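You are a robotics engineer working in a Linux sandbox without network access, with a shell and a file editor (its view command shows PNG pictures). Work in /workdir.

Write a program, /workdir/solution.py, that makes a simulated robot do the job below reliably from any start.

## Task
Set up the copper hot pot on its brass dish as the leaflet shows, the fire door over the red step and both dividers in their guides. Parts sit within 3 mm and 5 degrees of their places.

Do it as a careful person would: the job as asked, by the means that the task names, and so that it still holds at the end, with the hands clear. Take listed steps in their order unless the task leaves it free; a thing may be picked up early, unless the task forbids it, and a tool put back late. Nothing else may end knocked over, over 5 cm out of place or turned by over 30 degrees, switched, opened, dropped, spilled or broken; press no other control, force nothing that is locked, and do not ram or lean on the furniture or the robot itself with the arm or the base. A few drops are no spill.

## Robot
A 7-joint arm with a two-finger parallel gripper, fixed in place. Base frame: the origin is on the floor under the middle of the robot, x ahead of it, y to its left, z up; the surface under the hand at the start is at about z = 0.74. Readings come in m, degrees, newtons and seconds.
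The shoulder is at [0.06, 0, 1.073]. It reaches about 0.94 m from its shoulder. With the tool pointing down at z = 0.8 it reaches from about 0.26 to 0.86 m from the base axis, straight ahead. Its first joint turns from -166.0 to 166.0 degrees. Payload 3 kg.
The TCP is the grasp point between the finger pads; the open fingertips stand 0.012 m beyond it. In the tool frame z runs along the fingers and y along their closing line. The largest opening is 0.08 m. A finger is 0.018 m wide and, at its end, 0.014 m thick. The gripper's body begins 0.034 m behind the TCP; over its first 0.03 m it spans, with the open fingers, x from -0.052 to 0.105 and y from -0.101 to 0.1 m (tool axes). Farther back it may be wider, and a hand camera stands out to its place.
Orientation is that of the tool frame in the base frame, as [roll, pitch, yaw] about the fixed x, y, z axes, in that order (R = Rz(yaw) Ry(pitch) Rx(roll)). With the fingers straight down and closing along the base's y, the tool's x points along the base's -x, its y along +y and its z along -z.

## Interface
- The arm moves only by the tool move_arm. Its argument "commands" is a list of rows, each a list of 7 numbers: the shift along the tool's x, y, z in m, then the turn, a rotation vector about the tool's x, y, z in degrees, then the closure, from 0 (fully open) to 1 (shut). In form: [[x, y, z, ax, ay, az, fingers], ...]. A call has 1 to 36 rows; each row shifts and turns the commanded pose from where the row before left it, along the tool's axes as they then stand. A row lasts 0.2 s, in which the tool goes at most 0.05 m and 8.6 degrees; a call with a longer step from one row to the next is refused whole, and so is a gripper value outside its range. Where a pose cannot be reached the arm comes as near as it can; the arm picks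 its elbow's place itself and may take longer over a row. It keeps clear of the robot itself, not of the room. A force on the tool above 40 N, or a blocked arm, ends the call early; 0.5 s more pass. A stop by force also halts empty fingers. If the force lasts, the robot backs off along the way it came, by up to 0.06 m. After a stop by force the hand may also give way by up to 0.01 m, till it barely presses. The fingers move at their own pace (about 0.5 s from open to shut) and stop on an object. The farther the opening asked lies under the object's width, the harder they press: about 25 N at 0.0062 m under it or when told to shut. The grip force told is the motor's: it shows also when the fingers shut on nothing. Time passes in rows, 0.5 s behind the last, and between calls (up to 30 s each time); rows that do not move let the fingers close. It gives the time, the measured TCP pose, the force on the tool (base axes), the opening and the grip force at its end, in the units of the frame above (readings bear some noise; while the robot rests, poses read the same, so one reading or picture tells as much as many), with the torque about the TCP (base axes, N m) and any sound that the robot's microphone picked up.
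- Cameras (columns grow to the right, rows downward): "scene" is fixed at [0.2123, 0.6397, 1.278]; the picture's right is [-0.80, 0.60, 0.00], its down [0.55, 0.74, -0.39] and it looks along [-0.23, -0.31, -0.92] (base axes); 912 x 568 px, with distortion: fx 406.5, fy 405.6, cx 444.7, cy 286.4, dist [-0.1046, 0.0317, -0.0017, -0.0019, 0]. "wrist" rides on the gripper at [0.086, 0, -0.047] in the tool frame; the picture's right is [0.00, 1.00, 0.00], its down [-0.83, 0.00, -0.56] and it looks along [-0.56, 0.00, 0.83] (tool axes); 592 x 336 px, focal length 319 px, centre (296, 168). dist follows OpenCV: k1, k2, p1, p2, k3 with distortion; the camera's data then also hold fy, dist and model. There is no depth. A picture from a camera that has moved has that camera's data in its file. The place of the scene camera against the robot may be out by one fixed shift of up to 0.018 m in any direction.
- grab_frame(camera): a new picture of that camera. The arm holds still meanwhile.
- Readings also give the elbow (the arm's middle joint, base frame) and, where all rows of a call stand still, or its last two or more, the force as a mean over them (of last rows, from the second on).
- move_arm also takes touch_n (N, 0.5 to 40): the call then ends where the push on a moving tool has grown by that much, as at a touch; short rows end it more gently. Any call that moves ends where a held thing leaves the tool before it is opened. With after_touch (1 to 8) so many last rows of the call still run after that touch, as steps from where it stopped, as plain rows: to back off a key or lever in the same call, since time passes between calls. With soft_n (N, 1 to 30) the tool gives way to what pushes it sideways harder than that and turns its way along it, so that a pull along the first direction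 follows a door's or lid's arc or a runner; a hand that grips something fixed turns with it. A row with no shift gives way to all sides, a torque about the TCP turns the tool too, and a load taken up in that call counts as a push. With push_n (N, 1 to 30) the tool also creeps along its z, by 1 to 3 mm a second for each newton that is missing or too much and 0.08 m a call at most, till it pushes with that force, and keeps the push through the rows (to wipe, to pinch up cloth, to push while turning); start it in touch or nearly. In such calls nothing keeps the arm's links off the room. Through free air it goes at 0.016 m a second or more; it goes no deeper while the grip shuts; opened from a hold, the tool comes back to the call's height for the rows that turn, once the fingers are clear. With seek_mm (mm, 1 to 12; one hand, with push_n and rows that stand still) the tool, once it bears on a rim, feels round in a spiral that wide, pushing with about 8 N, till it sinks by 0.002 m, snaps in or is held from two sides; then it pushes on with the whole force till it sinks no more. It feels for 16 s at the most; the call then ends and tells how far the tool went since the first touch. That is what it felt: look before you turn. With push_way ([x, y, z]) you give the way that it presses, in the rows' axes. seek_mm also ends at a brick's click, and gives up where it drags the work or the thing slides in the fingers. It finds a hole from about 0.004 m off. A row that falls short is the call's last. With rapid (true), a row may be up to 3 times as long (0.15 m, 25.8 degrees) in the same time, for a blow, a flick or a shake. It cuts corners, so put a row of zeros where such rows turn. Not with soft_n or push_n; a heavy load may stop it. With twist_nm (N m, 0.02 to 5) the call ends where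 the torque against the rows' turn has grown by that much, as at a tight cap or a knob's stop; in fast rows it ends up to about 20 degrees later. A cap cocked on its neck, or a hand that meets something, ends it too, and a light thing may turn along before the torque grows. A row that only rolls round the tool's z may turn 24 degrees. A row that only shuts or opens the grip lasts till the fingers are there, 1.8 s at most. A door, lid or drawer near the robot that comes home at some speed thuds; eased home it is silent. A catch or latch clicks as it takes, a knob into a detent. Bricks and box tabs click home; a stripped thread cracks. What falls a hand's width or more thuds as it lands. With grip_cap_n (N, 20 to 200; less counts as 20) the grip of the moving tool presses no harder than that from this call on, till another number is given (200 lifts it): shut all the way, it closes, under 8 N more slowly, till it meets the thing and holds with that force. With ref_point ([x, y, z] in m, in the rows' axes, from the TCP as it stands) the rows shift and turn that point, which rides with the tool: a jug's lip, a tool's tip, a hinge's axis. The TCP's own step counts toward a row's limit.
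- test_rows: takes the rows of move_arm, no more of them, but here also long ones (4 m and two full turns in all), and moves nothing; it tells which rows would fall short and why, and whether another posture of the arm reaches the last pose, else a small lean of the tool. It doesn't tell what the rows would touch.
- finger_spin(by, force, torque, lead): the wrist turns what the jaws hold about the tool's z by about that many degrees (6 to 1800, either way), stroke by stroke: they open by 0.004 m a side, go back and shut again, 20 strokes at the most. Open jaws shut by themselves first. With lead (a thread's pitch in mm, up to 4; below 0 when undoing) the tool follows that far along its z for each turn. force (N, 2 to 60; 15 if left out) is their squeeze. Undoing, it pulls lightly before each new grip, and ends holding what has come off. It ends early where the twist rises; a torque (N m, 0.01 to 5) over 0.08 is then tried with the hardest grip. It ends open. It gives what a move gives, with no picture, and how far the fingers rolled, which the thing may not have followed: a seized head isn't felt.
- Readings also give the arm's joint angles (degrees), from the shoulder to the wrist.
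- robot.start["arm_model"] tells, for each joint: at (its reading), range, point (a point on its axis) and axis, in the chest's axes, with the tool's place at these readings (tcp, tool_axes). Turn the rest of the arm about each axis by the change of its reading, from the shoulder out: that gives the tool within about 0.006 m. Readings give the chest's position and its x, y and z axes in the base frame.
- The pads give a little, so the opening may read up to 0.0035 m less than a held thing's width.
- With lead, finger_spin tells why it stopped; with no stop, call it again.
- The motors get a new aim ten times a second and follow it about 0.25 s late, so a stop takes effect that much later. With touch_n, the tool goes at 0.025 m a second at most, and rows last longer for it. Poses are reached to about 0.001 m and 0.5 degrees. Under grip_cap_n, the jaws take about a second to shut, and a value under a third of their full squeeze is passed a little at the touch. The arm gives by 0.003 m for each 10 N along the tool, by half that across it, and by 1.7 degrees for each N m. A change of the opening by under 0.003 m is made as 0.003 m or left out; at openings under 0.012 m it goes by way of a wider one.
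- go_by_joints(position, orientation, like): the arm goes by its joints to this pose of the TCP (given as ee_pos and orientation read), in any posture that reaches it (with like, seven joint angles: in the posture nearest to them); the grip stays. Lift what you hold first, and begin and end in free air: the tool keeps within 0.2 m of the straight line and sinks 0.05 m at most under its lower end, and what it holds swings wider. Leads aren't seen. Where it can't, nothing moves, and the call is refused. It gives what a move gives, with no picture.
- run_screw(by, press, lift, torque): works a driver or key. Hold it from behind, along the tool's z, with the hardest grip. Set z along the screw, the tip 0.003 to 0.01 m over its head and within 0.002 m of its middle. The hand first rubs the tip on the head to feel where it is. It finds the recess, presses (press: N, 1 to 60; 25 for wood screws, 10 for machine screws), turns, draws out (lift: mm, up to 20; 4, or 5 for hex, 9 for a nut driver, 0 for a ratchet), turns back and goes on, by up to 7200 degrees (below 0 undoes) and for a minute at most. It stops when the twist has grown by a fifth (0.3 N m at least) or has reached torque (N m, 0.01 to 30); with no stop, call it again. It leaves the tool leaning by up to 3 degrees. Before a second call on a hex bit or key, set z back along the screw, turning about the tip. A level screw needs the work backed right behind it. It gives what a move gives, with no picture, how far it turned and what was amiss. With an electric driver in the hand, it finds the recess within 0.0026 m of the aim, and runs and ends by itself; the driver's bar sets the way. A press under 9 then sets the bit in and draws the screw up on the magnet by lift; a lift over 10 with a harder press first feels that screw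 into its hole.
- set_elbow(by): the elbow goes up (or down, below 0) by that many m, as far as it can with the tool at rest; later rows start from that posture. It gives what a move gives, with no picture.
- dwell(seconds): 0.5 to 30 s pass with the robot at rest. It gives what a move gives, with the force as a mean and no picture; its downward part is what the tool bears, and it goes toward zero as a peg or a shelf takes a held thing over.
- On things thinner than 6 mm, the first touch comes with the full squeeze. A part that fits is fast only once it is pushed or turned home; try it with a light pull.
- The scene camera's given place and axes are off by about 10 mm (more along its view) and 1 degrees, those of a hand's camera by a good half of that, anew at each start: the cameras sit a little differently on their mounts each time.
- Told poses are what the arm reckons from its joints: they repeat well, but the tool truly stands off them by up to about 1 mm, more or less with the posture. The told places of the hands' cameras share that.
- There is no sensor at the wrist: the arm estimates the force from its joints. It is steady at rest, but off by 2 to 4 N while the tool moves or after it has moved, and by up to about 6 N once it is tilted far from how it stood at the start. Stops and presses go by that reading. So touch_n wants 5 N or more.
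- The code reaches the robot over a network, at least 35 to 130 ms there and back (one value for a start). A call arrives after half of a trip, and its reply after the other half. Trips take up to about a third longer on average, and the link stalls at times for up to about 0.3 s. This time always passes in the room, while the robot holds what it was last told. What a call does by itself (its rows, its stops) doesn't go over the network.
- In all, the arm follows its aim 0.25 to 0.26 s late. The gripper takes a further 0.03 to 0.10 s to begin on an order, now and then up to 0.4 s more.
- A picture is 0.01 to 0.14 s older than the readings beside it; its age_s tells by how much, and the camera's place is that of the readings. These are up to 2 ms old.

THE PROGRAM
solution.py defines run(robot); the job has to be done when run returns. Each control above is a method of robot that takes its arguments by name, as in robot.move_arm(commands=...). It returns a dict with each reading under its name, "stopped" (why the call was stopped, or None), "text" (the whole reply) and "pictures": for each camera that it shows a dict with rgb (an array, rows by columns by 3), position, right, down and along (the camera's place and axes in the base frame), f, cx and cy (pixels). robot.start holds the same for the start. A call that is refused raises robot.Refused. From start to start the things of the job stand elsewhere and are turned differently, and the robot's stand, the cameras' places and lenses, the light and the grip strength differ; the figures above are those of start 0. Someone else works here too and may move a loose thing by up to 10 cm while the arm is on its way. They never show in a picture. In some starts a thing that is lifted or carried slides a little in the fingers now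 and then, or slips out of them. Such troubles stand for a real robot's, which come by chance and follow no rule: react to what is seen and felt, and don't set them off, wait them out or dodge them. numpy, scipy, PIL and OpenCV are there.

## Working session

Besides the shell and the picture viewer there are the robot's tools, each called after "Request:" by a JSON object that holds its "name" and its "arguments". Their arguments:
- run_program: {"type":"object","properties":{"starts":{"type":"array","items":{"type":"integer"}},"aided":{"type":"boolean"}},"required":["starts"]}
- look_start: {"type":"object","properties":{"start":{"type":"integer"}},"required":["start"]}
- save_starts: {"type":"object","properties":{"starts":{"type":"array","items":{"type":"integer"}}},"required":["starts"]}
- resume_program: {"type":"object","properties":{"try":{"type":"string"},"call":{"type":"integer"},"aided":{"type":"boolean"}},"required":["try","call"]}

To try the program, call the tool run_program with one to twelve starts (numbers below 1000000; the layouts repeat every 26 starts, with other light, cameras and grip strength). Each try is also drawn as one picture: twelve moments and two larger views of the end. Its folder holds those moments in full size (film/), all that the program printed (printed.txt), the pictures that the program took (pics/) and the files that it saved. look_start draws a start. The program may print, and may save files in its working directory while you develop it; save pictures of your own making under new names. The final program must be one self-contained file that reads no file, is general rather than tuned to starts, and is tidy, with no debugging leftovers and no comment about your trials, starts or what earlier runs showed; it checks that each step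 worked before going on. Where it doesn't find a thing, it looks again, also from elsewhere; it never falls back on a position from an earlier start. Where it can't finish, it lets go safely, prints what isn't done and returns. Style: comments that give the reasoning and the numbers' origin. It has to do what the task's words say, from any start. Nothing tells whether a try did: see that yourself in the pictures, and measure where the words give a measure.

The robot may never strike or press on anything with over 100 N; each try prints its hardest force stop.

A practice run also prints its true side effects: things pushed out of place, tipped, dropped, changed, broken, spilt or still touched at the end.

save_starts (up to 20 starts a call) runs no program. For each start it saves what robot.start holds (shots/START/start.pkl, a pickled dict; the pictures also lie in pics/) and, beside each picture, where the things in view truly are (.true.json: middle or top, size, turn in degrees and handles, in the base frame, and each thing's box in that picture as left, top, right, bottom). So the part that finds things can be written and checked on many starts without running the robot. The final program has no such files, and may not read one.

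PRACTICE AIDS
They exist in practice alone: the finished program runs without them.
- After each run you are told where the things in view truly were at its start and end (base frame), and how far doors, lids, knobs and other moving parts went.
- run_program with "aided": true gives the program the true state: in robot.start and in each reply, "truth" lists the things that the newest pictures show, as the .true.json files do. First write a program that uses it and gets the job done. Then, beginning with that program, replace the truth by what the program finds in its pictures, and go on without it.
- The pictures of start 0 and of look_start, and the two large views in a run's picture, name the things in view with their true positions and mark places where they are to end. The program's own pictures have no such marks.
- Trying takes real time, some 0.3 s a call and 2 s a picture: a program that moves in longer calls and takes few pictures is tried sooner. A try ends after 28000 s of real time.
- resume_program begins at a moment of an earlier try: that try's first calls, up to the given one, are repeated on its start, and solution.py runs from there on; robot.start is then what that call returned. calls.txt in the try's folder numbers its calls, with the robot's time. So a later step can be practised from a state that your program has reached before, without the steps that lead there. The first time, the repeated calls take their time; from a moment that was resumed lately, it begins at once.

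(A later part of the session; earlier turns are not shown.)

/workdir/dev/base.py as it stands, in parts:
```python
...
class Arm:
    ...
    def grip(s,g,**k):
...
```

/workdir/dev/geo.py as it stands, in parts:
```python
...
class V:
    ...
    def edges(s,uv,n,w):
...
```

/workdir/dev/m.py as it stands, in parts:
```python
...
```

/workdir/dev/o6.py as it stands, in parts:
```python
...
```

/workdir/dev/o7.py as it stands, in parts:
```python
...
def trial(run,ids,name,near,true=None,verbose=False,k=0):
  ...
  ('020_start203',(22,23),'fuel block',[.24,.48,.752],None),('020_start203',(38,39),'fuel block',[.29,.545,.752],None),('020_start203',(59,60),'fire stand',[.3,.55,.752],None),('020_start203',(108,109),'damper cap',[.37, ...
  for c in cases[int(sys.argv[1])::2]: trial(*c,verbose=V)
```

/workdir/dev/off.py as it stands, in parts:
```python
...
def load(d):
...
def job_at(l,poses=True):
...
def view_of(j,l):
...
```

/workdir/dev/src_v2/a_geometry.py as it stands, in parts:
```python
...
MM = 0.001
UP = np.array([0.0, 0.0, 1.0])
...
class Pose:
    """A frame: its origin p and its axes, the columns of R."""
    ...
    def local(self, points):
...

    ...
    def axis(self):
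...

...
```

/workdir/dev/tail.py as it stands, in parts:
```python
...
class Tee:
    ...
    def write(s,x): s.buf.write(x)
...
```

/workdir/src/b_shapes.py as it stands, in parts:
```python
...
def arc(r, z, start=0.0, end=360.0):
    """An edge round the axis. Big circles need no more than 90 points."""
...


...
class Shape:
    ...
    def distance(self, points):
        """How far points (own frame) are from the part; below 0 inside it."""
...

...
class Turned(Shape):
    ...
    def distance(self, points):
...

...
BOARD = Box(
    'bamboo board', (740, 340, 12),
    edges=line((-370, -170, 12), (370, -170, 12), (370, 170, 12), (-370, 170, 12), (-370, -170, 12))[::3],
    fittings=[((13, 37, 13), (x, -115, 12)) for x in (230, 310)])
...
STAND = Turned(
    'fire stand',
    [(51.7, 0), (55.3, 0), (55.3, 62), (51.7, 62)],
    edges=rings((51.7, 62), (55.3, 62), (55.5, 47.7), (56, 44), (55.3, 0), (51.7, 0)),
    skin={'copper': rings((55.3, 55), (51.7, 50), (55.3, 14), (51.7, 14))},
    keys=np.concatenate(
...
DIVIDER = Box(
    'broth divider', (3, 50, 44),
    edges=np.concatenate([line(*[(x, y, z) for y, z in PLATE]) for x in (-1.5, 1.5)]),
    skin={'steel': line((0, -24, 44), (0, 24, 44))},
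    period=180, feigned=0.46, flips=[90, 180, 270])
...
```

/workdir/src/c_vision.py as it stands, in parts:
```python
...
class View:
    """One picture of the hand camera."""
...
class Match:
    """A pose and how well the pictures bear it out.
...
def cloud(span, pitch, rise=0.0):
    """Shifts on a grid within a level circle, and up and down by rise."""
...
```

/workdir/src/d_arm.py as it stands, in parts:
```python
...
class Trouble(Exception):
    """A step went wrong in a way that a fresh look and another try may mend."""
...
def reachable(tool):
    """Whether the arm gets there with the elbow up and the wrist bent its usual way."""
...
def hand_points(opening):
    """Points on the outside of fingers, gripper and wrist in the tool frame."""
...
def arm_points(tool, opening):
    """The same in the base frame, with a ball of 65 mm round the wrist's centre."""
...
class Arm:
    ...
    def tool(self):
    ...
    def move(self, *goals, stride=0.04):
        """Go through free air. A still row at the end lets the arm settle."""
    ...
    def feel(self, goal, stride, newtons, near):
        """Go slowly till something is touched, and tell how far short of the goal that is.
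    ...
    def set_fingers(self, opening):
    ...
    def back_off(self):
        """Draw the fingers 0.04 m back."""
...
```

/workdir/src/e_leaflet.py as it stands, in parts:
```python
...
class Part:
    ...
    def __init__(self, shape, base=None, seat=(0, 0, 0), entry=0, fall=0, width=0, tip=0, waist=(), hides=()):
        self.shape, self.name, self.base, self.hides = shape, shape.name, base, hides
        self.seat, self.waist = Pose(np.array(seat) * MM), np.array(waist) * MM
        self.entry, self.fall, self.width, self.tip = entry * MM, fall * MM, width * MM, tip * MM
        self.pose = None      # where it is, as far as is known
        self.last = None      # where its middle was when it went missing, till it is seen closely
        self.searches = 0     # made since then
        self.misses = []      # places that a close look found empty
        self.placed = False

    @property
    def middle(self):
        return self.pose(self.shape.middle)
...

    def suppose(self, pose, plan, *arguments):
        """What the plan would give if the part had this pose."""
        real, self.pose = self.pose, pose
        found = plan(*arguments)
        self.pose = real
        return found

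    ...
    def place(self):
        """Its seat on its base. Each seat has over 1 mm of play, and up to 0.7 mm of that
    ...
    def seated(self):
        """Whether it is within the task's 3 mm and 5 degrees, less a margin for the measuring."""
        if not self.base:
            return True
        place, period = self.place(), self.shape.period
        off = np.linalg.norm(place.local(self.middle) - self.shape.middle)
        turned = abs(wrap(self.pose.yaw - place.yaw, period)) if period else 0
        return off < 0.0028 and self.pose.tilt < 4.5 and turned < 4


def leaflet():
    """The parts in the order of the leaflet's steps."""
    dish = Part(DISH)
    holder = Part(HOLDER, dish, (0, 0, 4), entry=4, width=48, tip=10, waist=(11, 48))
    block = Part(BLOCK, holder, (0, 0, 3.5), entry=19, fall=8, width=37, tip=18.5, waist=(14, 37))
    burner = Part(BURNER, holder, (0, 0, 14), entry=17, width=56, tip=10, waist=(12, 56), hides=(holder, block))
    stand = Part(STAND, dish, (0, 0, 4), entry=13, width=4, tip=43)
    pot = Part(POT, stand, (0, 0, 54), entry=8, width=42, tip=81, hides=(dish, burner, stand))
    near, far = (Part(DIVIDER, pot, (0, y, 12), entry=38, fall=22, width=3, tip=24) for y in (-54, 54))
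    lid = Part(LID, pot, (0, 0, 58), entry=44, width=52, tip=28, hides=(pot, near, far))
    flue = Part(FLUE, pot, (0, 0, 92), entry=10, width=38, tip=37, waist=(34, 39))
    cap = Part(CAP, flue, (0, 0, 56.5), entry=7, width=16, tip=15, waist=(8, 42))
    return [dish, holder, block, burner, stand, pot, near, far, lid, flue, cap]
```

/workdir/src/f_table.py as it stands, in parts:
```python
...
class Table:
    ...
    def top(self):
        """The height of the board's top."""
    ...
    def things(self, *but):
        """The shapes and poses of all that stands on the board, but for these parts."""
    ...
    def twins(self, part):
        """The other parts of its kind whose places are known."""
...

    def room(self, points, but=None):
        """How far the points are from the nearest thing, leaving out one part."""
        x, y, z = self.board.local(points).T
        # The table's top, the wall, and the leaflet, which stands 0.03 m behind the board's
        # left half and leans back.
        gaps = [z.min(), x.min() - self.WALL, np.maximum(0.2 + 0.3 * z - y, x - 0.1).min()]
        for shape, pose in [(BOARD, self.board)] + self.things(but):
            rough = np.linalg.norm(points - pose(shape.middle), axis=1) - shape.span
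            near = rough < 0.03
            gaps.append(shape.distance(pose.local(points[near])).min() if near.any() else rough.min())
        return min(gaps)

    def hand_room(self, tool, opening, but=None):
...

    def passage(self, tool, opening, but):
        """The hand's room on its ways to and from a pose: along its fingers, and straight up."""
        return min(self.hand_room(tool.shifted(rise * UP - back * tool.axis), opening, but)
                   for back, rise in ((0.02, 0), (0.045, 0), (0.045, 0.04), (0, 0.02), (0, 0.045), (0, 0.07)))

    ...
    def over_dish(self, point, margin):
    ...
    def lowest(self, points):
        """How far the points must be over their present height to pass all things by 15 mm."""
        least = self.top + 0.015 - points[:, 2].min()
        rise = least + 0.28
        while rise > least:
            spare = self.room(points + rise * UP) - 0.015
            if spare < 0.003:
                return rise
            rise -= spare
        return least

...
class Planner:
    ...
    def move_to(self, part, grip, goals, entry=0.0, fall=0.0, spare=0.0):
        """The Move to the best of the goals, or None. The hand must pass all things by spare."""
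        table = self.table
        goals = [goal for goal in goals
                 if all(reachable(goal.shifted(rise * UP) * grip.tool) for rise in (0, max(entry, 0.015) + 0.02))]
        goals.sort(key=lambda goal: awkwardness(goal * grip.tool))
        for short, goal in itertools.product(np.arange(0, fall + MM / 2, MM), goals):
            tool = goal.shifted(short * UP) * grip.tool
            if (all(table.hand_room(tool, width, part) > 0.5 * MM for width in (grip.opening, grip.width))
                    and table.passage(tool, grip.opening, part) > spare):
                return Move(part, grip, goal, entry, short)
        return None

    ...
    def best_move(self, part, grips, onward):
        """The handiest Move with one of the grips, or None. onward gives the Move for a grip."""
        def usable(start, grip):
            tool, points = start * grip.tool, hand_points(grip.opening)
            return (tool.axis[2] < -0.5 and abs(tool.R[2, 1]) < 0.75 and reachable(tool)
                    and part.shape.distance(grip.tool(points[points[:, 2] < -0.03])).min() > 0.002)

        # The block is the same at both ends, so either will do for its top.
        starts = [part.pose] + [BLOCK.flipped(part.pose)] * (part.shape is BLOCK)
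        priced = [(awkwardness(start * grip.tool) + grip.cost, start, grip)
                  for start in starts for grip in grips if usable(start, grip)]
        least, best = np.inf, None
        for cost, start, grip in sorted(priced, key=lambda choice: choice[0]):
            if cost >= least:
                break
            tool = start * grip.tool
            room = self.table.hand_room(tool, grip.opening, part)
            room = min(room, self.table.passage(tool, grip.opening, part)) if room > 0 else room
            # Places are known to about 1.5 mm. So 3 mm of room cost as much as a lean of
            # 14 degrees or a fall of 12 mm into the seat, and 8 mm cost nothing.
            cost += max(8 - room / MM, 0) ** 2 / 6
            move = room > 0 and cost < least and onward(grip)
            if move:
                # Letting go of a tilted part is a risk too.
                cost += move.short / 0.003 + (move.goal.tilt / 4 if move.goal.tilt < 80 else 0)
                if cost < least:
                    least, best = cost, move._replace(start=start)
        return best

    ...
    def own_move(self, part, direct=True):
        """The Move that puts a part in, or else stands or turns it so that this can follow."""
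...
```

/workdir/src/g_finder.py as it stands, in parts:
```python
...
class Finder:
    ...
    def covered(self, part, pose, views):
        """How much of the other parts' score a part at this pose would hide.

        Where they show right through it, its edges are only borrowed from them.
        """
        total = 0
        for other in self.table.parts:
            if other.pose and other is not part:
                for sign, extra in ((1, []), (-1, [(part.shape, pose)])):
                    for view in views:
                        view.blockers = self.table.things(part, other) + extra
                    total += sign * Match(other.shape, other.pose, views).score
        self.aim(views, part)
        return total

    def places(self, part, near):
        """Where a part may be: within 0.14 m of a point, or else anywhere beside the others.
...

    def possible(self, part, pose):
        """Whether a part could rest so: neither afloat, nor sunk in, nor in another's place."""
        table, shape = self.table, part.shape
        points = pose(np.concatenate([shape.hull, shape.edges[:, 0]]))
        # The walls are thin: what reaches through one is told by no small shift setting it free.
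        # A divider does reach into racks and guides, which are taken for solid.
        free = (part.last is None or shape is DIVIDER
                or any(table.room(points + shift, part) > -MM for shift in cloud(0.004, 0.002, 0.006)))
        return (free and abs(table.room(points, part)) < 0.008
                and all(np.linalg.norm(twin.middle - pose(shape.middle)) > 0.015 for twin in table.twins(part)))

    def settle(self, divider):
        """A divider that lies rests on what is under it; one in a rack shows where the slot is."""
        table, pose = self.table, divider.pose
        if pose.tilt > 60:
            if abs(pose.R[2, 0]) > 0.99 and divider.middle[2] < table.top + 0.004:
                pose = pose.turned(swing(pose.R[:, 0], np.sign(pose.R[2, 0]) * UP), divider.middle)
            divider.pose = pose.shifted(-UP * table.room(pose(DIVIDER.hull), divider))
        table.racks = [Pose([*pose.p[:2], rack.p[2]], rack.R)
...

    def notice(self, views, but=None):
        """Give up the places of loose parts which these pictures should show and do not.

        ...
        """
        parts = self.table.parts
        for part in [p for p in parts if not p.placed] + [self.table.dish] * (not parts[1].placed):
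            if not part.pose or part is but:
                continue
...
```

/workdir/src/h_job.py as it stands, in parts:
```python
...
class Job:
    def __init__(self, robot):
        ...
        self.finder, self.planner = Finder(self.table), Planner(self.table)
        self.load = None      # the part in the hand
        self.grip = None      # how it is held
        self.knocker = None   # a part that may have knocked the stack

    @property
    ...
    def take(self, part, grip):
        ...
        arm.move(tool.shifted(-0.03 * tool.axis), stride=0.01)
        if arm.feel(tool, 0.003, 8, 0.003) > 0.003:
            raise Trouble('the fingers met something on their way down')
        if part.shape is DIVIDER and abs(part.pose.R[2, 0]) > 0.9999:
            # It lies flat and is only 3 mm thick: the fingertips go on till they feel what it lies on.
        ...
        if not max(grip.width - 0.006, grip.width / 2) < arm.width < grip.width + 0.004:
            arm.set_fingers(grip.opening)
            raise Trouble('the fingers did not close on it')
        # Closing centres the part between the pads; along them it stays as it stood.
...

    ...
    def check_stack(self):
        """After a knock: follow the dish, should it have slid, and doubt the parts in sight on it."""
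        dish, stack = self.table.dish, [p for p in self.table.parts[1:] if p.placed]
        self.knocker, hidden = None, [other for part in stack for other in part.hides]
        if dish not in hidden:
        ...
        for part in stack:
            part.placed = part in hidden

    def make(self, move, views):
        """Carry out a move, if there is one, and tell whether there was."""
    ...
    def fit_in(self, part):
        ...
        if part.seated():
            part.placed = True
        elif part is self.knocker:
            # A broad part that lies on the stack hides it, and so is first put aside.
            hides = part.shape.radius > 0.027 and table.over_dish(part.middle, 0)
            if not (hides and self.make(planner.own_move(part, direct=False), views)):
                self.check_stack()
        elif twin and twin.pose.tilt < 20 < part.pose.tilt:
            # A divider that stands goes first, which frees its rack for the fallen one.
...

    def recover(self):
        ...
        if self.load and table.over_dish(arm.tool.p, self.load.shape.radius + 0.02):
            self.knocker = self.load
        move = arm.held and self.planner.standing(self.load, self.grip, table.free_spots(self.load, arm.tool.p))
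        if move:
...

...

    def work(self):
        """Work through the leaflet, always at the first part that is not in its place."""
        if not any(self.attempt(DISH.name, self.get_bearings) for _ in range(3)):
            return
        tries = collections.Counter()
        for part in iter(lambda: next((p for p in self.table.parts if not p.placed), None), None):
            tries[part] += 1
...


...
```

Request:
{"name": "run_program", "arguments": {"starts": [1001,1002,1003,1004,1005,1006]}}

```text
start 1001: the program ran to its end; ended at 527 s after 221 calls; force stops 0; side effects: none; picture: runs/026_start1001/film.png
truly, at the start (base frame, m): fuel holder middle [0.018, 0.59, 0.763], turned 8.0 degrees; fuel block middle [0.095, 0.52, 0.766], turned -74.0 degrees; burner ring middle [0.201, 0.52, 0.765], turned -124.0 degrees; fire stand middle [-0.096, 0.567, 0.783], turned 0.0 degrees; copper pot middle [-0.02, 0.741, 0.803], turned 0.0 degrees; broth divider middle [0.442, 0.56, 0.774], turned 0.0 degrees; broth divider middle [0.522, 0.56, 0.774], turned 0.0 degrees; ring lid middle [0.468, 0.784, 0.77], turned -123.0 degrees; flue pipe middle [0.403, 0.546, 0.783], turned -84.0 degrees; damper cap middle [0.286, 0.518, 0.766], turned -32.0 degrees; bamboo board middle [0.212, 0.675, 0.752], turned 0.0 degrees
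truly, at the end (base frame, m): copper pot middle [0.212, 0.72, 0.862], turned 3.0 degrees; ring lid middle [0.211, 0.72, 0.887], turned -88.0 degrees; flue pipe middle [0.212, 0.72, 0.934], turned -66.0 degrees; damper cap middle [0.213, 0.72, 0.973], turned -16.0 degrees; brass dish middle [0.212, 0.72, 0.76], turned 0.0 degrees; bamboo board middle [0.212, 0.675, 0.752], turned 0.0 degrees
fuel holder: the fingers met something on their way down
The hot pot is set up.
cpu 72 s, 62 pictures

start 1002: the program ran to its end; ended at 519 s after 215 calls; force stops 0; side effects: none; picture: runs/026_start1002/film.png
truly, at the start (base frame, m): fuel holder middle [0.321, 0.498, 0.763], turned -44.0 degrees; fuel block middle [0.255, 0.434, 0.76], turned 17.0 degrees; burner ring middle [0.423, 0.354, 0.765], turned -126.0 degrees; fire stand middle [0.206, 0.575, 0.783], turned -21.0 degrees; copper pot middle [0.404, 0.644, 0.803], turned -45.0 degrees; broth divider middle [0.602, 0.189, 0.774], turned -45.0 degrees; broth divider middle [0.659, 0.133, 0.774], turned -45.0 degrees; ring lid middle [0.697, 0.32, 0.77], turned 54.0 degrees; flue pipe middle [0.56, 0.242, 0.783], turned 177.0 degrees; damper cap middle [0.592, 0.099, 0.757], turned -12.0 degrees; bamboo board middle [0.521, 0.433, 0.752], turned -45.0 degrees; brass dish middle [0.553, 0.465, 0.76], turned -45.0 degrees
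truly, at the end (base frame, m): fire stand middle [0.553, 0.466, 0.788], turned -43.0 degrees; copper pot middle [0.553, 0.467, 0.862], turned -42.0 degrees; ring lid middle [0.553, 0.467, 0.887], turned 42.0 degrees; flue pipe middle [0.553, 0.466, 0.934], turned -166.0 degrees; damper cap middle [0.553, 0.466, 0.973], turned 7.0 degrees; brass dish middle [0.553, 0.465, 0.76], turned -45.0 degrees; bamboo board middle [0.521, 0.433, 0.752], turned -45.0 degrees
The hot pot is set up.
cpu 71 s, 59 pictures

start 1003: the program ran to its end; ended at 659 s after 238 calls; force stops 0; side effects: none; picture: runs/026_start1003/film.png
truly, at the start (base frame, m): fuel holder middle [0.325, 0.518, 0.763], turned -111.0 degrees; fuel block middle [0.475, 0.303, 0.766], turned 134.0 degrees; burner ring middle [0.431, 0.392, 0.765], turned -49.0 degrees; fire stand middle [0.167, 0.578, 0.78], turned -62.0 degrees; copper pot middle [0.404, 0.644, 0.803], turned -45.0 degrees; broth divider middle [0.602, 0.189, 0.774], turned -45.0 degrees; broth divider middle [0.659, 0.133, 0.774], turned -45.0 degrees; ring lid middle [0.742, 0.259, 0.77], turned -53.0 degrees; flue pipe middle [0.329, 0.407, 0.783], turned -114.0 degrees; damper cap middle [0.519, 0.172, 0.757], turned 168.0 degrees; bamboo board middle [0.521, 0.433, 0.752], turned -45.0 degrees; brass dish middle [0.553, 0.465, 0.76], turned -45.0 degrees
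truly, at the end (base frame, m): copper pot middle [0.553, 0.465, 0.862], turned -44.0 degrees; ring lid middle [0.553, 0.465, 0.887], turned -37.0 degrees; flue pipe middle [0.553, 0.465, 0.934], turned -128.0 degrees; damper cap middle [0.554, 0.466, 0.973], turned -147.0 degrees; brass dish middle [0.553, 0.465, 0.76], turned -45.0 degrees; bamboo board middle [0.521, 0.433, 0.752], turned -45.0 degrees
copper pot: it is no longer where it was
seek copper pot, call 101 pic 32
broth divider: it has been moved
broth divider: things round it have changed
seek broth divider, call 129 pic 41
The hot pot is set up.
cpu 172 s, 71 pictures

start 1004: the program ran to its end; ended at 590 s after 224 calls; force stops 0; side effects: none; picture: runs/026_start1004/film.png
truly, at the start (base frame, m): fuel holder middle [0.245, 0.603, 0.763], turned 43.0 degrees; fuel block middle [0.319, 0.369, 0.759], turned 79.0 degrees; burner ring middle [0.302, 0.524, 0.765], turned 125.0 degrees; fire stand middle [0.123, 0.662, 0.783], turned 103.0 degrees; copper pot middle [0.333, 0.715, 0.803], turned -45.0 degrees; broth divider middle [0.532, 0.26, 0.774], turned -45.0 degrees; broth divider middle [0.588, 0.204, 0.774], turned -45.0 degrees; ring lid middle [0.682, 0.404, 0.77], turned -108.0 degrees; flue pipe middle [0.513, 0.297, 0.783], turned 47.0 degrees; damper cap middle [0.421, 0.366, 0.766], turned 8.0 degrees; bamboo board middle [0.45, 0.504, 0.752], turned -45.0 degrees
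truly, at the end (base frame, m): fire stand middle [0.483, 0.536, 0.788], turned -43.0 degrees; copper pot middle [0.482, 0.537, 0.862], turned -43.0 degrees; ring lid middle [0.483, 0.536, 0.887], turned -91.0 degrees; flue pipe middle [0.483, 0.536, 0.934], turned 63.0 degrees; damper cap middle [0.484, 0.537, 0.973], turned 8.0 degrees; brass dish middle [0.483, 0.536, 0.76], turned -45.0 degrees; bamboo board middle [0.45, 0.504, 0.752], turned -45.0 degrees
seek copper pot, call 102 pic 32
The hot pot is set up.
cpu 121 s, 64 pictures

start 1005: the program ran to its end; ended at 575 s after 244 calls; force stops 0; side effects: none; picture: runs/026_start1005/film.png
truly, at the start (base frame, m): fuel holder middle [0.012, 0.505, 0.763], turned 0.0 degrees; fuel block middle [0.09, 0.505, 0.766], turned 0.0 degrees; burner ring middle [0.2, 0.448, 0.763], turned -95.0 degrees; fire stand middle [-0.119, 0.494, 0.783], turned -44.0 degrees; copper pot middle [-0.02, 0.691, 0.803], turned 0.0 degrees; broth divider middle [0.442, 0.51, 0.774], turned 0.0 degrees; broth divider middle [0.522, 0.51, 0.774], turned 0.0 degrees; ring lid middle [0.456, 0.731, 0.77], turned 73.0 degrees; flue pipe middle [0.378, 0.468, 0.783], turned 172.0 degrees; damper cap middle [0.288, 0.484, 0.766], turned 37.0 degrees; bamboo board middle [0.212, 0.625, 0.752], turned 0.0 degrees
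truly, at the end (base frame, m): copper pot middle [0.211, 0.669, 0.862], turned -2.0 degrees; ring lid middle [0.211, 0.67, 0.887], turned 74.0 degrees; flue pipe middle [0.212, 0.669, 0.934], turned -175.0 degrees; damper cap middle [0.211, 0.67, 0.973], turned 64.0 degrees; brass dish middle [0.212, 0.67, 0.76], turned 0.0 degrees; bamboo board middle [0.212, 0.625, 0.752], turned 0.0 degrees
   [call 29 t=75] STOP stopped in row 5: the held thing left the tool; the commanded pose is  at [0.076, 0.5582, 0.8142]
fuel holder: it slipped out of the fingers
seek fuel holder, call 30 pic 12
   [call 219 t=521] STOP stopped in row 5: the held thing left the tool; the commanded pose is  at [0.2716, 0.5214, 0.8749]
damper cap: it slipped out of the fingers
seek damper cap, call 220 pic 62
The hot pot is set up.
cpu 83 s, 69 pictures

start 1006: the program ran to its end; ended at 1043 s after 206 calls; force stops 0; side effects: none; picture: runs/026_start1006/film.png
truly, at the start (base frame, m): fuel holder middle [0.06, 0.627, 0.763], turned -62.0 degrees; fuel block middle [0.051, 0.541, 0.76], turned 176.0 degrees; burner ring middle [0.173, 0.56, 0.765], turned -153.0 degrees; fire stand middle [-0.096, 0.617, 0.783], turned 0.0 degrees; copper pot middle [-0.02, 0.791, 0.803], turned 0.0 degrees; broth divider middle [0.442, 0.61, 0.774], turned 0.0 degrees; broth divider middle [0.522, 0.61, 0.774], turned 0.0 degrees; ring lid middle [0.474, 0.771, 0.77], turned 73.0 degrees; flue pipe middle [0.389, 0.609, 0.783], turned -138.0 degrees; damper cap middle [0.284, 0.629, 0.766], turned 97.0 degrees
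truly, at the end (base frame, m): burner ring middle [0.228, 0.838, 0.788], turned -159.0 degrees; fire stand middle [0.24, 0.75, 0.797], turned -1.0 degrees; broth divider middle [0.442, 0.61, 0.774], turned 0.0 degrees; broth divider middle [0.522, 0.61, 0.774], turned 0.0 degrees; ring lid middle [0.474, 0.771, 0.77], turned 73.0 degrees; flue pipe middle [0.389, 0.609, 0.783], turned -138.0 degrees; damper cap middle [0.284, 0.629, 0.766], turned 97.0 degrees; bamboo board middle [0.212, 0.725, 0.752], turned 0.0 degrees
fire stand: it slipped out of the fingers
seek fire stand, call 90 pic 27
fire stand: it is nowhere to be seen
seek fire stand, call 113 pic 38
fire stand: it is nowhere to be seen
seek fire stand, call 136 pic 49
fire stand: it is nowhere to be seen
seek fire stand, call 159 pic 60
fire stand: it is nowhere to be seen
seek fire stand, call 182 pic 71
fire stand: it is nowhere to be seen
Not done. Not in place: fire stand, copper pot, broth divider, broth divider, ring lid, flue pipe, damper cap
cpu 2503 s, 82 pictures
```

```bash
cd /workdir; for s in 1001 1002 1003 1004 1005; do echo $s $(grep "calib" runs/026_start$s/full.txt | grep -o "yaw [-0-9.]*") stand $(grep "locate   fire stand" runs/026_start$s/full.txt | tail -1 | grep -o "yaw [-0-9.]*") pot $(grep "locate   copper pot" runs/026_start$s/full.txt | tail -1| grep -o "yaw [-0-9.]*"); done; grep -B9 -A3 "slipped" runs/026_start1006/full.txt | cut -c1-170; grep -B5 -A6 "met something" runs/026_start1001/full.txt | cut -c1-170; python3 dev/m.py 3 0.8 026_start1006:26,27,28,38,39,49
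```

```text
1001 yaw 0.6 stand yaw 2.7 pot yaw 3.8
1002 yaw -44.8 stand yaw -41.9 pot yaw -42.2
1003 yaw -44.3 stand yaw -44.5 pot yaw -44.3
1004 yaw -45.0 stand yaw -43.6 pot yaw -43.9
1005 yaw 0.0 stand yaw -1.6 pot yaw -2.0
== burner ring  call 71 pic 22 t=180
   locate   burner ring   at [211.5 769.4 782.5] tilt 0.1 e0.51 c0.71 s1.00
   off place [-0.2 -0.1 -0.1] tilt 0.1 rel dish [-0.2 -0.1 18. ]
== fire stand  call 75 pic 24 t=187
   locate   fire stand    at [-96.1 616.4 782.1] tilt 0.3 yaw 0.2/None e0.59 c0.91 s1.00
   move fire stand from tilt 0 to seat tilt 0: width 4 part lean 0 world lean 0/0 room 33.6 short 0, call 79
   feel take: short 0.6 lean 0 bearing 27 [-1.2, 0.6, -0.4]
   width 4.2
   feel lower: short 11.4 lean 0 bearing 54 [0.3, 0.3, 3.0]
fire stand: it slipped out of the fingers
   recover: tool [174.3 732.1 840.4] foot 33 up, 53 from dish, call 89 t=224
== fire stand  call 90 pic 27 t=226
seek fire stand, call 90 pic 27
== fuel holder  call 18 pic 9 t=37
   locate   fuel holder   at [ 18.  589.9 762.8] tilt 1.1 e0.62 c1.00 s1.00
   move fuel holder from tilt 1 to seat tilt 0: width 48 part lean 0 world lean 1/0 room 3.8 short 0, call 22
   feel take: short 5.3 lean 1 bearing 56 [0.5, -1.4, 1.5]
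   width 66.1
fuel holder: the fingers met something on their way down
== fuel holder  call 28 pic 12 t=71
   locate   fuel holder   at [ 18.2 589.9 762.7] tilt 1.1 e0.63 c1.00 s1.00
   move fuel holder from tilt 1 to seat tilt 0: width 48 part lean 16 world lean 17/16 room 8.2 short 0, call 32
   feel take: short 0.9 lean 17 bearing 45 [0.2, -1.4, 1.5]
   width 46.2
   feel lower: short 3.1 lean 16 bearing 16 [0.1, -0.9, 2.2]
```

View /tmp/a.png

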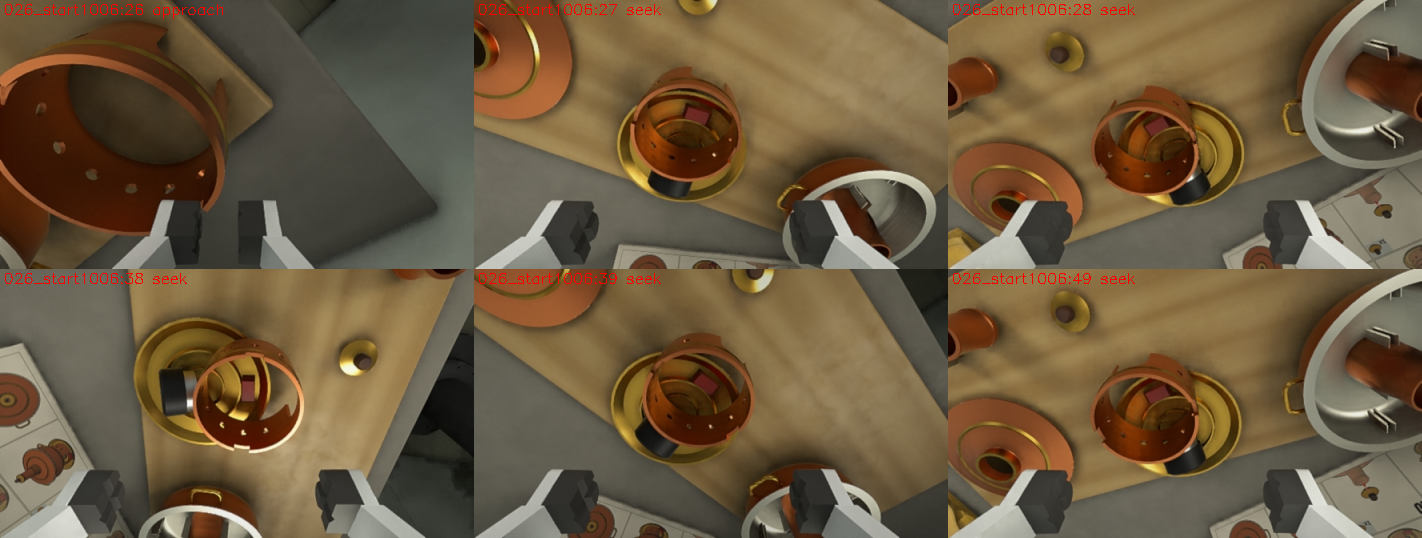

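```bash
cd /workdir && cat > /tmp/t.py <<'EOF'
import pickle
E=pickle.load(open('runs/026_start1006/events.pkl','rb'))
for e in E:
    if 82<=e[0]<=90: print(e[0],e[1],e[2],e[3],e[5],e[7],e[8],(e[4] or '')[:60])
E=pickle.load(open('runs/026_start1001/events.pkl','rb'))
for e in E:
    if 24<=e[0]<=28: print(e[0],e[1],e[2],e[3],e[5],e[7],e[8],(e[4] or '')[:60])
EOF
python3 /tmp/t.py; for s in 1001 1002 1003 1004 1005; do echo $s; grep -A8 "== fire stand" runs/026_start$s/full.txt | grep -E "stand  |move fire|lower|off place" | head -5 | cut -c1-130; done; python3 dev/m.py 3 0.8 026_start1001:9,10,11,24,25,26 
```

```text
82 206.4 [-0.1331, 0.5781, 0.8361] 0.0148 [-0.6, -0.1, -1.9] 3 take 
83 209.2 [-0.1338, 0.5778, 0.8063] 0.0148 [-1.2, 0.6, -0.4] 11 <lambda> 
84 210.3 [-0.1337, 0.5778, 0.8064] 0.0042 [-0.7, 0.1, 0.1] 1 take 
85 213.5 [-0.1341, 0.5785, 0.8372] 0.0034 [-0.2, -0.4, -4.9] 5 carry 
86 218.4 [0.1757, 0.7304, 0.8489] 0.003 [-0.3, -1.1, 1.3] 21 carry 
87 220.3 [0.174, 0.7326, 0.8401] 0.0034 [-1.0, -1.4, 3.3] 6 <lambda> stopped in row 6: the force on the tool changed by as much a
88 221.8 [0.1748, 0.7315, 0.8393] 0.0034 [0.3, 0.3, 3.0] 4 <lambda> stopped in row 4: the force on the tool changed by as much a
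89 223.6 [0.1743, 0.7321, 0.8404] 0.0 [-0.2, -0.9, 2.1] 32 <lambda> stopped in row 5: the force on the tool changed by as much a
90 226.3 [0.1749, 0.7314, 0.8775] 0.0 [0.2, 0.1, -1.9] 7 back_off 
25 65.3 [0.0187, 0.5885, 0.8033] 0.0661 [-0.9, 1.4, 1.9] 3 take 
26 68.2 [0.0173, 0.5898, 0.7781] 0.0661 [0.3, -3.0, 4.7] 10 <lambda> stopped in row 10: the force on the tool changed by as much 
27 69.2 [0.018, 0.5903, 0.779] 0.0661 [0.5, -1.4, 1.5] 2 <lambda> stopped in row 2: the force on the tool changed by as much a
28 71.2 [0.0181, 0.5893, 0.8189] 0.0661 [0.3, -0.2, 1.0] 7 back_off 
1001
== fire stand  call 85 pic 27 t=192
   locate   fire stand    at [-96.  566.8 783.1] tilt 0.4 yaw -0.2/None e0.60 c0.91 s1.00
   move fire stand from tilt 0 to seat tilt 0: width 4 part lean 0 world lean 0/0 room 25.2 short 0, call 89
   feel lower: short 3.0 lean 0 bearing 45 [0.0, 1.4, 0.3]
== fire stand  call 100 pic 30 t=232
1002
== fire stand  call 78 pic 24 t=180
   locate   fire stand    at [205.8 574.2 782.2] tilt 0.3 yaw -21.7/None e0.61 c0.87 s1.00
   move fire stand from tilt 0 to seat tilt 0: width 4 part lean 0 world lean 0/0 room 42.3 short 0, call 82
   feel lower: short 3.7 lean 0 bearing 28 [1.5, -1.8, 0.2]
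== fire stand  call 93 pic 27 t=219
1003
== fire stand  call 75 pic 24 t=172
   locate   fire stand    at [167.  578.1 779.4] tilt 9.6 yaw -61.3/None e0.54 c0.82 s1.00
   move fire stand from tilt 10 to seat tilt 0: width 4 part lean 0 world lean 10/0 room 34.3 short 0, call 79
   feel lower: short 3.8 lean 0 bearing 76 [0.2, -1.0, 3.0]
== fire stand  call 90 pic 27 t=213
1004
== fire stand  call 77 pic 25 t=182
   locate   fire stand    at [123.5 662.5 782.6] tilt 0.2 yaw 102.6/None e0.59 c0.84 s1.00
   move fire stand from tilt 0 to seat tilt 0: width 4 part lean 0 world lean 0/0 room 26.3 short 0, call 81
   feel lower: short 3.7 lean 0 bearing -98 [0.9, 0.3, 1.4]
== fire stand  call 94 pic 28 t=225
1005
== fire stand  call 91 pic 29 t=208
   locate   fire stand    at [-118.8  493.   781.6] tilt 0.2 yaw -42.6/None e0.62 c0.84 s1.00
   move fire stand from tilt 0 to seat tilt 0: width 4 part lean 0 world lean 0/0 room 25.9 short 0, call 95
   feel lower: short 3.9 lean 0 bearing 88 [-1.9, 2.2, 2.7]
== fire stand  call 106 pic 32 t=246
```

View /tmp/a.png

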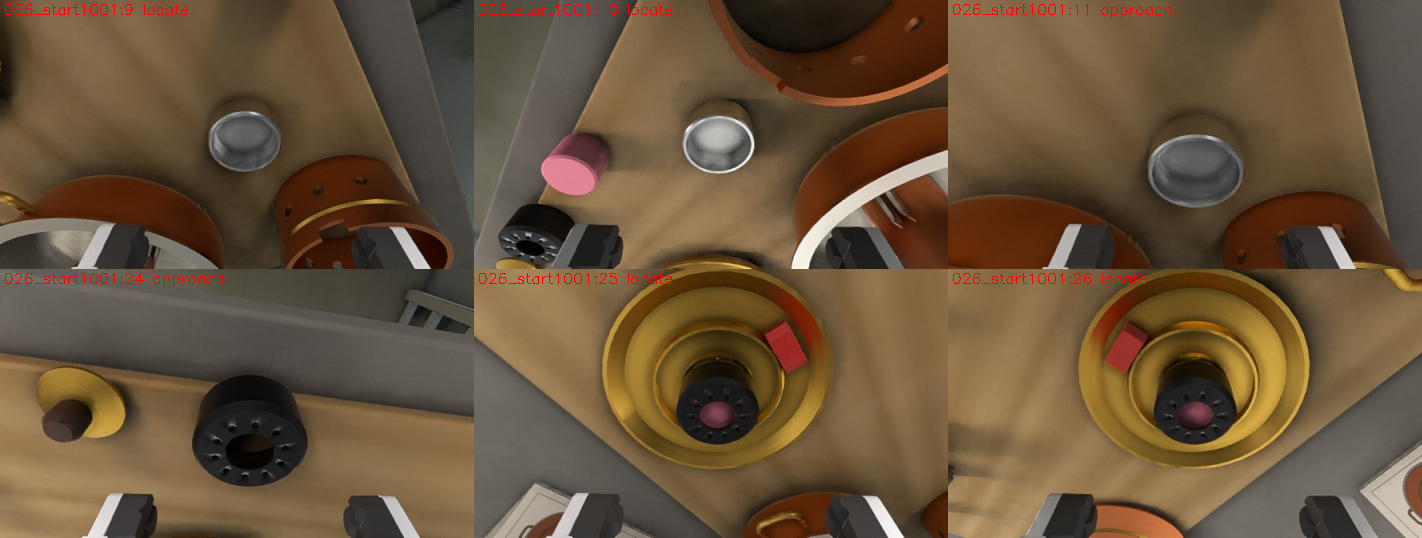

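```bash
cd /workdir && cat > /tmp/t.py <<'EOF'
exec(open('/workdir/dev/off.py').read())
L=load('runs/026_start1001'); j=job_at(L[11]); T=j.table; p=T.parts[1]
v=View(L[11]['pic'],.066,j.optics); tool=Pose([0.0173, 0.5898, 0.7781],v.tool.R)
P=hand_points(.066)
for q in (T.parts[4],T.parts[5]):
    for shape,pose in [(q.shape,q.pose)]+[(s,q.pose*pl) for s,pl in q.shape.fittings]:
        d=shape.distance(pose.local(tool(P))); 
        if d.min()<.03: print(q.name,'%.1f'%(d.min()*1000),P[d.argmin()]*1000)
    pts=tool.local(q.pose(np.concatenate([arc(r,z)[:,0] for r,z in q.shape.section])))*1000
    m=(np.abs(pts[:,1])<110)&(pts[:,0]>-60)&(pts[:,0]<120)&(pts[:,2]<-15)
    s=pts[m]; s=s[np.argsort(np.abs(s[:,0]))][:60:6]; print(np.round(s).tolist())
EOF
python3 /tmp/t.py
```

```text
fire stand 13.0 [-24.   80.8 -48. ]
[[-31.0, 77.0, -37.0], [-33.0, 88.0, -38.0], [-35.0, 73.0, -37.0], [-36.0, 87.0, -37.0], [-38.0, 59.0, -37.0], [-41.0, 52.0, -37.0], [-44.0, 41.0, -37.0], [-49.0, 41.0, -36.0], [-58.0, 34.0, -36.0]]
copper pot -0.8 [ -18. -101.  -34.]
[[-12.0, -105.0, -33.0], [-16.0, -85.0, -34.0], [-21.0, -106.0, -33.0], [-24.0, -100.0, -36.0], [-27.0, -61.0, -37.0], [-32.0, -71.0, -34.0], [-38.0, -60.0, -34.0], [-44.0, -40.0, -34.0], [-50.0, -47.0, -34.0]]
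```

```bash
cd /workdir && python3 - <<'EOF'
def sub(f, a, b, n=1):
    s=open(f).read(); assert s.count(a)==n, (f, a[:50], s.count(a)); open(f,'w').write(s.replace(a,b))
f='src/f_table.py'
sub(f,'''    def room(self, points, but=None):
        """How far the points are from the nearest thing, leaving out one part."""''','''    def room(self, points, *but):
        """How far the points are from the nearest thing, leaving out these parts."""''')
sub(f,"[(BOARD, self.board)] + self.things(but):","[(BOARD, self.board)] + self.things(*but):")
sub(f,'''    def passage(self, tool, opening, but):''','''    def close_room(self, tool, opening, but):
        """The hand's room at a pose and on the last 18 mm before it, in steps that miss no thin rim."""
        shifts = [gap * way for gap in np.arange(0, 0.02, 0.003) for way in (UP, -tool.axis)][1:]
        return self.room((arm_points(tool, opening)[:, None] + shifts).reshape(-1, 3), but)

    def passage(self, tool, opening, but):''')
sub(f,'''            if (all(table.hand_room(tool, width, part) > 0.5 * MM for width in (grip.opening, grip.width))
                    and table.passage(tool, grip.opening, part) > spare):''','''            if (all(table.hand_room(tool, width, part) > 0.5 * MM for width in (grip.opening, grip.width))
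                    and table.passage(tool, grip.opening, part) > spare
                    and table.close_room(tool, grip.opening, part) > 0.5 * MM):''')
sub(f,'''            room = self.table.hand_room(tool, grip.opening, part)
            room = min(room, self.table.passage(tool, grip.opening, part)) if room > 0 else room
''','''            room = np.inf
            for measure in (self.table.hand_room, self.table.passage, self.table.close_room):
                room = min(room, measure(tool, grip.opening, part)) if room > 0 else room
''')
sub(f,'''            return (tool.axis[2] < -0.5 and abs(tool.R[2, 1]) < 0.75 and reachable(tool)
''','''            return (tool.axis[2] < -0.5 and abs(tool.R[2, 1]) < 0.75 and reachable(tool) and not part.tried(tool)
''')
sub(f,'''to pass all things by 15 mm."""
        least = self.top + 0.015 - points[:, 2].min()''','''to pass all things by 20 mm.

        That is enough for the arm's cutting corners and for a load that slides down a little.
        """
        least = self.top + 0.02 - points[:, 2].min()''')
sub(f,"spare = self.room(points + rise * UP) - 0.015","spare = self.room(points + rise * UP) - 0.02")

f='src/e_leaflet.py'
sub(f,'''        self.misses = []      # places that a close look found empty
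''','''        self.misses = []      # places that a close look found empty
        self.failures = []    # poses of the tool in which the hand did not get hold of it
        self.seatings = 0     # how often it has been put in
        self.knocked = False  # it has fallen on the stack, or something has fallen near it there
''')
sub(f,'''    def suppose(self''','''    def tried(self, tool):
        return any(np.linalg.norm(tool.p - other.p) < 0.01 and np.abs(tool.R - other.R).max() < 0.2
                   for other in self.failures)

    def suppose(self''')
sub(f,'''        return off < 0.0028 and self.pose.tilt < 4.5 and turned < 4
''','''        # The stand passes its turn on to pot and dividers, so it is worth a second try to get that closer.
        allowed = min(1.5 + 0.8 * self.seatings, 4) if self.shape is STAND else 4
        return off < 0.0028 and self.pose.tilt < 4.5 and turned < allowed
''')
sub(f,"entry=4, width=48, tip=10","entry=4, width=48, tip=7")
sub(f,"entry=19, fall=8, width=37, tip=18.5","entry=19, fall=12, width=37, tip=13")
sub(f,"entry=17, width=56, tip=10","entry=17, width=56, tip=7")
sub(f,"entry=13, width=4, tip=43","entry=13, width=4, tip=28")
sub(f,"entry=8, width=42, tip=81","entry=8, width=43, tip=72")
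sub(f,"entry=10, width=38, tip=37","entry=10, width=38, tip=30")

f='src/g_finder.py'
s=open(f).read()
i=s.index('    def possible(self'); j=s.index('    def settle(self')
open(f,'w').write(s[:i]+'''    def lesser(self, part):
        """The part and those smaller than it, which its fall may have knocked out of their places."""
        return [p for p in self.table.parts if p.shape.radius < part.shape.radius and p.base] + [part]

    def possible(self, part, pose):
        """Whether a part could rest so: neither afloat, nor sunk in, nor in another's place."""
        table, shape = self.table, part.shape
        points = pose(np.concatenate([shape.hull, shape.edges[:, 0]]))
        if part.last is None or shape is DIVIDER:
            free = table.room(points, part) > -0.008   # racks and guides are taken for solid
        else:
            # The walls are thin: what reaches through one is told by no small shift setting it free.
            free = any(table.room(points + shift, *self.lesser(part)) > -MM for shift in cloud(0.004, 0.002, 0.006))
        return (free and table.room(points, part) < 0.008
                and all(np.linalg.norm(twin.middle - pose(shape.middle)) > 0.015 for twin in table.twins(part)))

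'''+s[j:])
sub(f,'''            if other.pose and other is not part:
                for sign''','''            if other.pose and other not in self.lesser(part):
                for sign''')
sub(f,"How much of the other parts' score","How much of the bigger parts' score")
sub(f,'''        for part in [p for p in parts if not p.placed] + [self.table.dish] * (not parts[1].placed):
''','''        for part in [p for p in parts if not p.placed and not p.knocked] + [self.table.dish] * (not parts[1].placed):
''')

f='src/h_job.py'
sub(f,'''        self.knocker = None   # a part that may have knocked the stack
''','')
sub(f,'''        if arm.feel(tool, 0.003, 8, 0.003) > 0.003:
            raise''','''        if arm.feel(tool, 0.003, 8, 0.003) > 0.003:
            part.failures.append(tool)
            raise''')
sub(f,'''            arm.set_fingers(grip.opening)
            raise Trouble('the fingers did not''','''            part.failures.append(tool)
            arm.set_fingers(grip.opening)
            raise Trouble('the fingers did not''')
sub(f,'''        self.load = None
        self.arm.back_off()

''','''        self.load.seatings += bool(move.entry)
        self.load = None
        self.arm.back_off()

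''')
sub(f,"        self.knocker, hidden = None, [other","        hidden = [other")
sub(f,"            part.placed = part in hidden\n","            part.placed, part.knocked = part in hidden, part not in hidden\n")
sub(f,'''            part.placed = True
        elif part is self.knocker:
            # A broad part that lies on the stack hides it, and so is first put aside.
            hides = part.shape.radius > 0.027 and table.over_dish(part.middle, 0)
            if not (hides and self.make(planner.own_move(part, direct=False), views)):
                self.check_stack()
''','''            part.placed, part.knocked = True, False
        elif part.knocked:
            # A broad part that lies on the stack hides it, and so is first put aside.
            hides = part.shape.radius > 0.027 and table.over_dish(part.middle, 0)
            if not (hides and self.make(planner.own_move(part, direct=False), views)):
                part.knocked = False
                self.check_stack()
''')
sub(f,"            self.knocker = self.load\n","            self.load.knocked = True\n")
sub(f,'''    def work(self):
        """Work through the leaflet, always at the first part that is not in its place."""
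''','''    def next_part(self):
        """The first part that is not in its place; but after a knock the stack is gone through from the top."""
        knocked = [p for p in self.table.parts if p.knocked]
        return next(iter(knocked[::-1] + [p for p in self.table.parts if not p.placed]), None)

    def work(self):
        """Work through the leaflet till all is in place, or a part has had all its tries."""
''')
sub(f,"iter(lambda: next((p for p in self.table.parts if not p.placed), None), None)","iter(self.next_part, None)")
sub('dev/o7.py',"  for c in cases[","""  cases+=[('026_start1006',(27,28),'fire stand',[.21,.77,.752],np.array([0.24, 0.75, 0.797]))]
  for c in cases[""")
EOF
cat > /tmp/t.py <<'EOF'
__name__='x'
exec(open('/workdir/dev/o7.py').read())
trial('026_start1006',(27,28),'fire stand',[.21,.77,.752],np.array([0.24, 0.75, 0.797]))
# can exposed parts be measured again with the next part on?
for d in sorted(glob.glob('runs/026_start100[1-5]'))+['runs/020_start201','runs/020_start203']:
    L=load(d); o=d[-5:]
    for later,ks in ((4,[3]),(7,[5,6]),(9,[8])):
        ids=[i for i,l in enumerate(L) if l['name']=='locate' and l['parts'][later-1][2] and not l['parts'][later][2] and l['part']==l['parts'][later][0]][-2:]
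        j=job_at(L[ids[-1]+1]); vs=[view_of(j,L[i]) for i in ids]
        for k in ks:
            p=j.table.parts[k]; m=j.finder.measure(p,vs); o+=' | %s %s %.1f e%.2f c%.2f'%(p.name[-4:],m.believable,1000*np.linalg.norm(m.pose.p-p.pose.p),min(Match(p.shape,m.pose,[v]).edges for v in vs),m.colour)
    print(o,flush=True)
EOF
(python3 /tmp/t.py > /tmp/o2 2>&1 & (python3 dev/o6.py 0; python3 dev/o6.py 1) > /tmp/o1 2>&1; wait; cat /tmp/o2; sort -n /tmp/o1 | tr '\n' ';')
```

```text
Still running in the background as job /tmp/bash_jobs.1000/8ba9712e247f (pid 7605).
```

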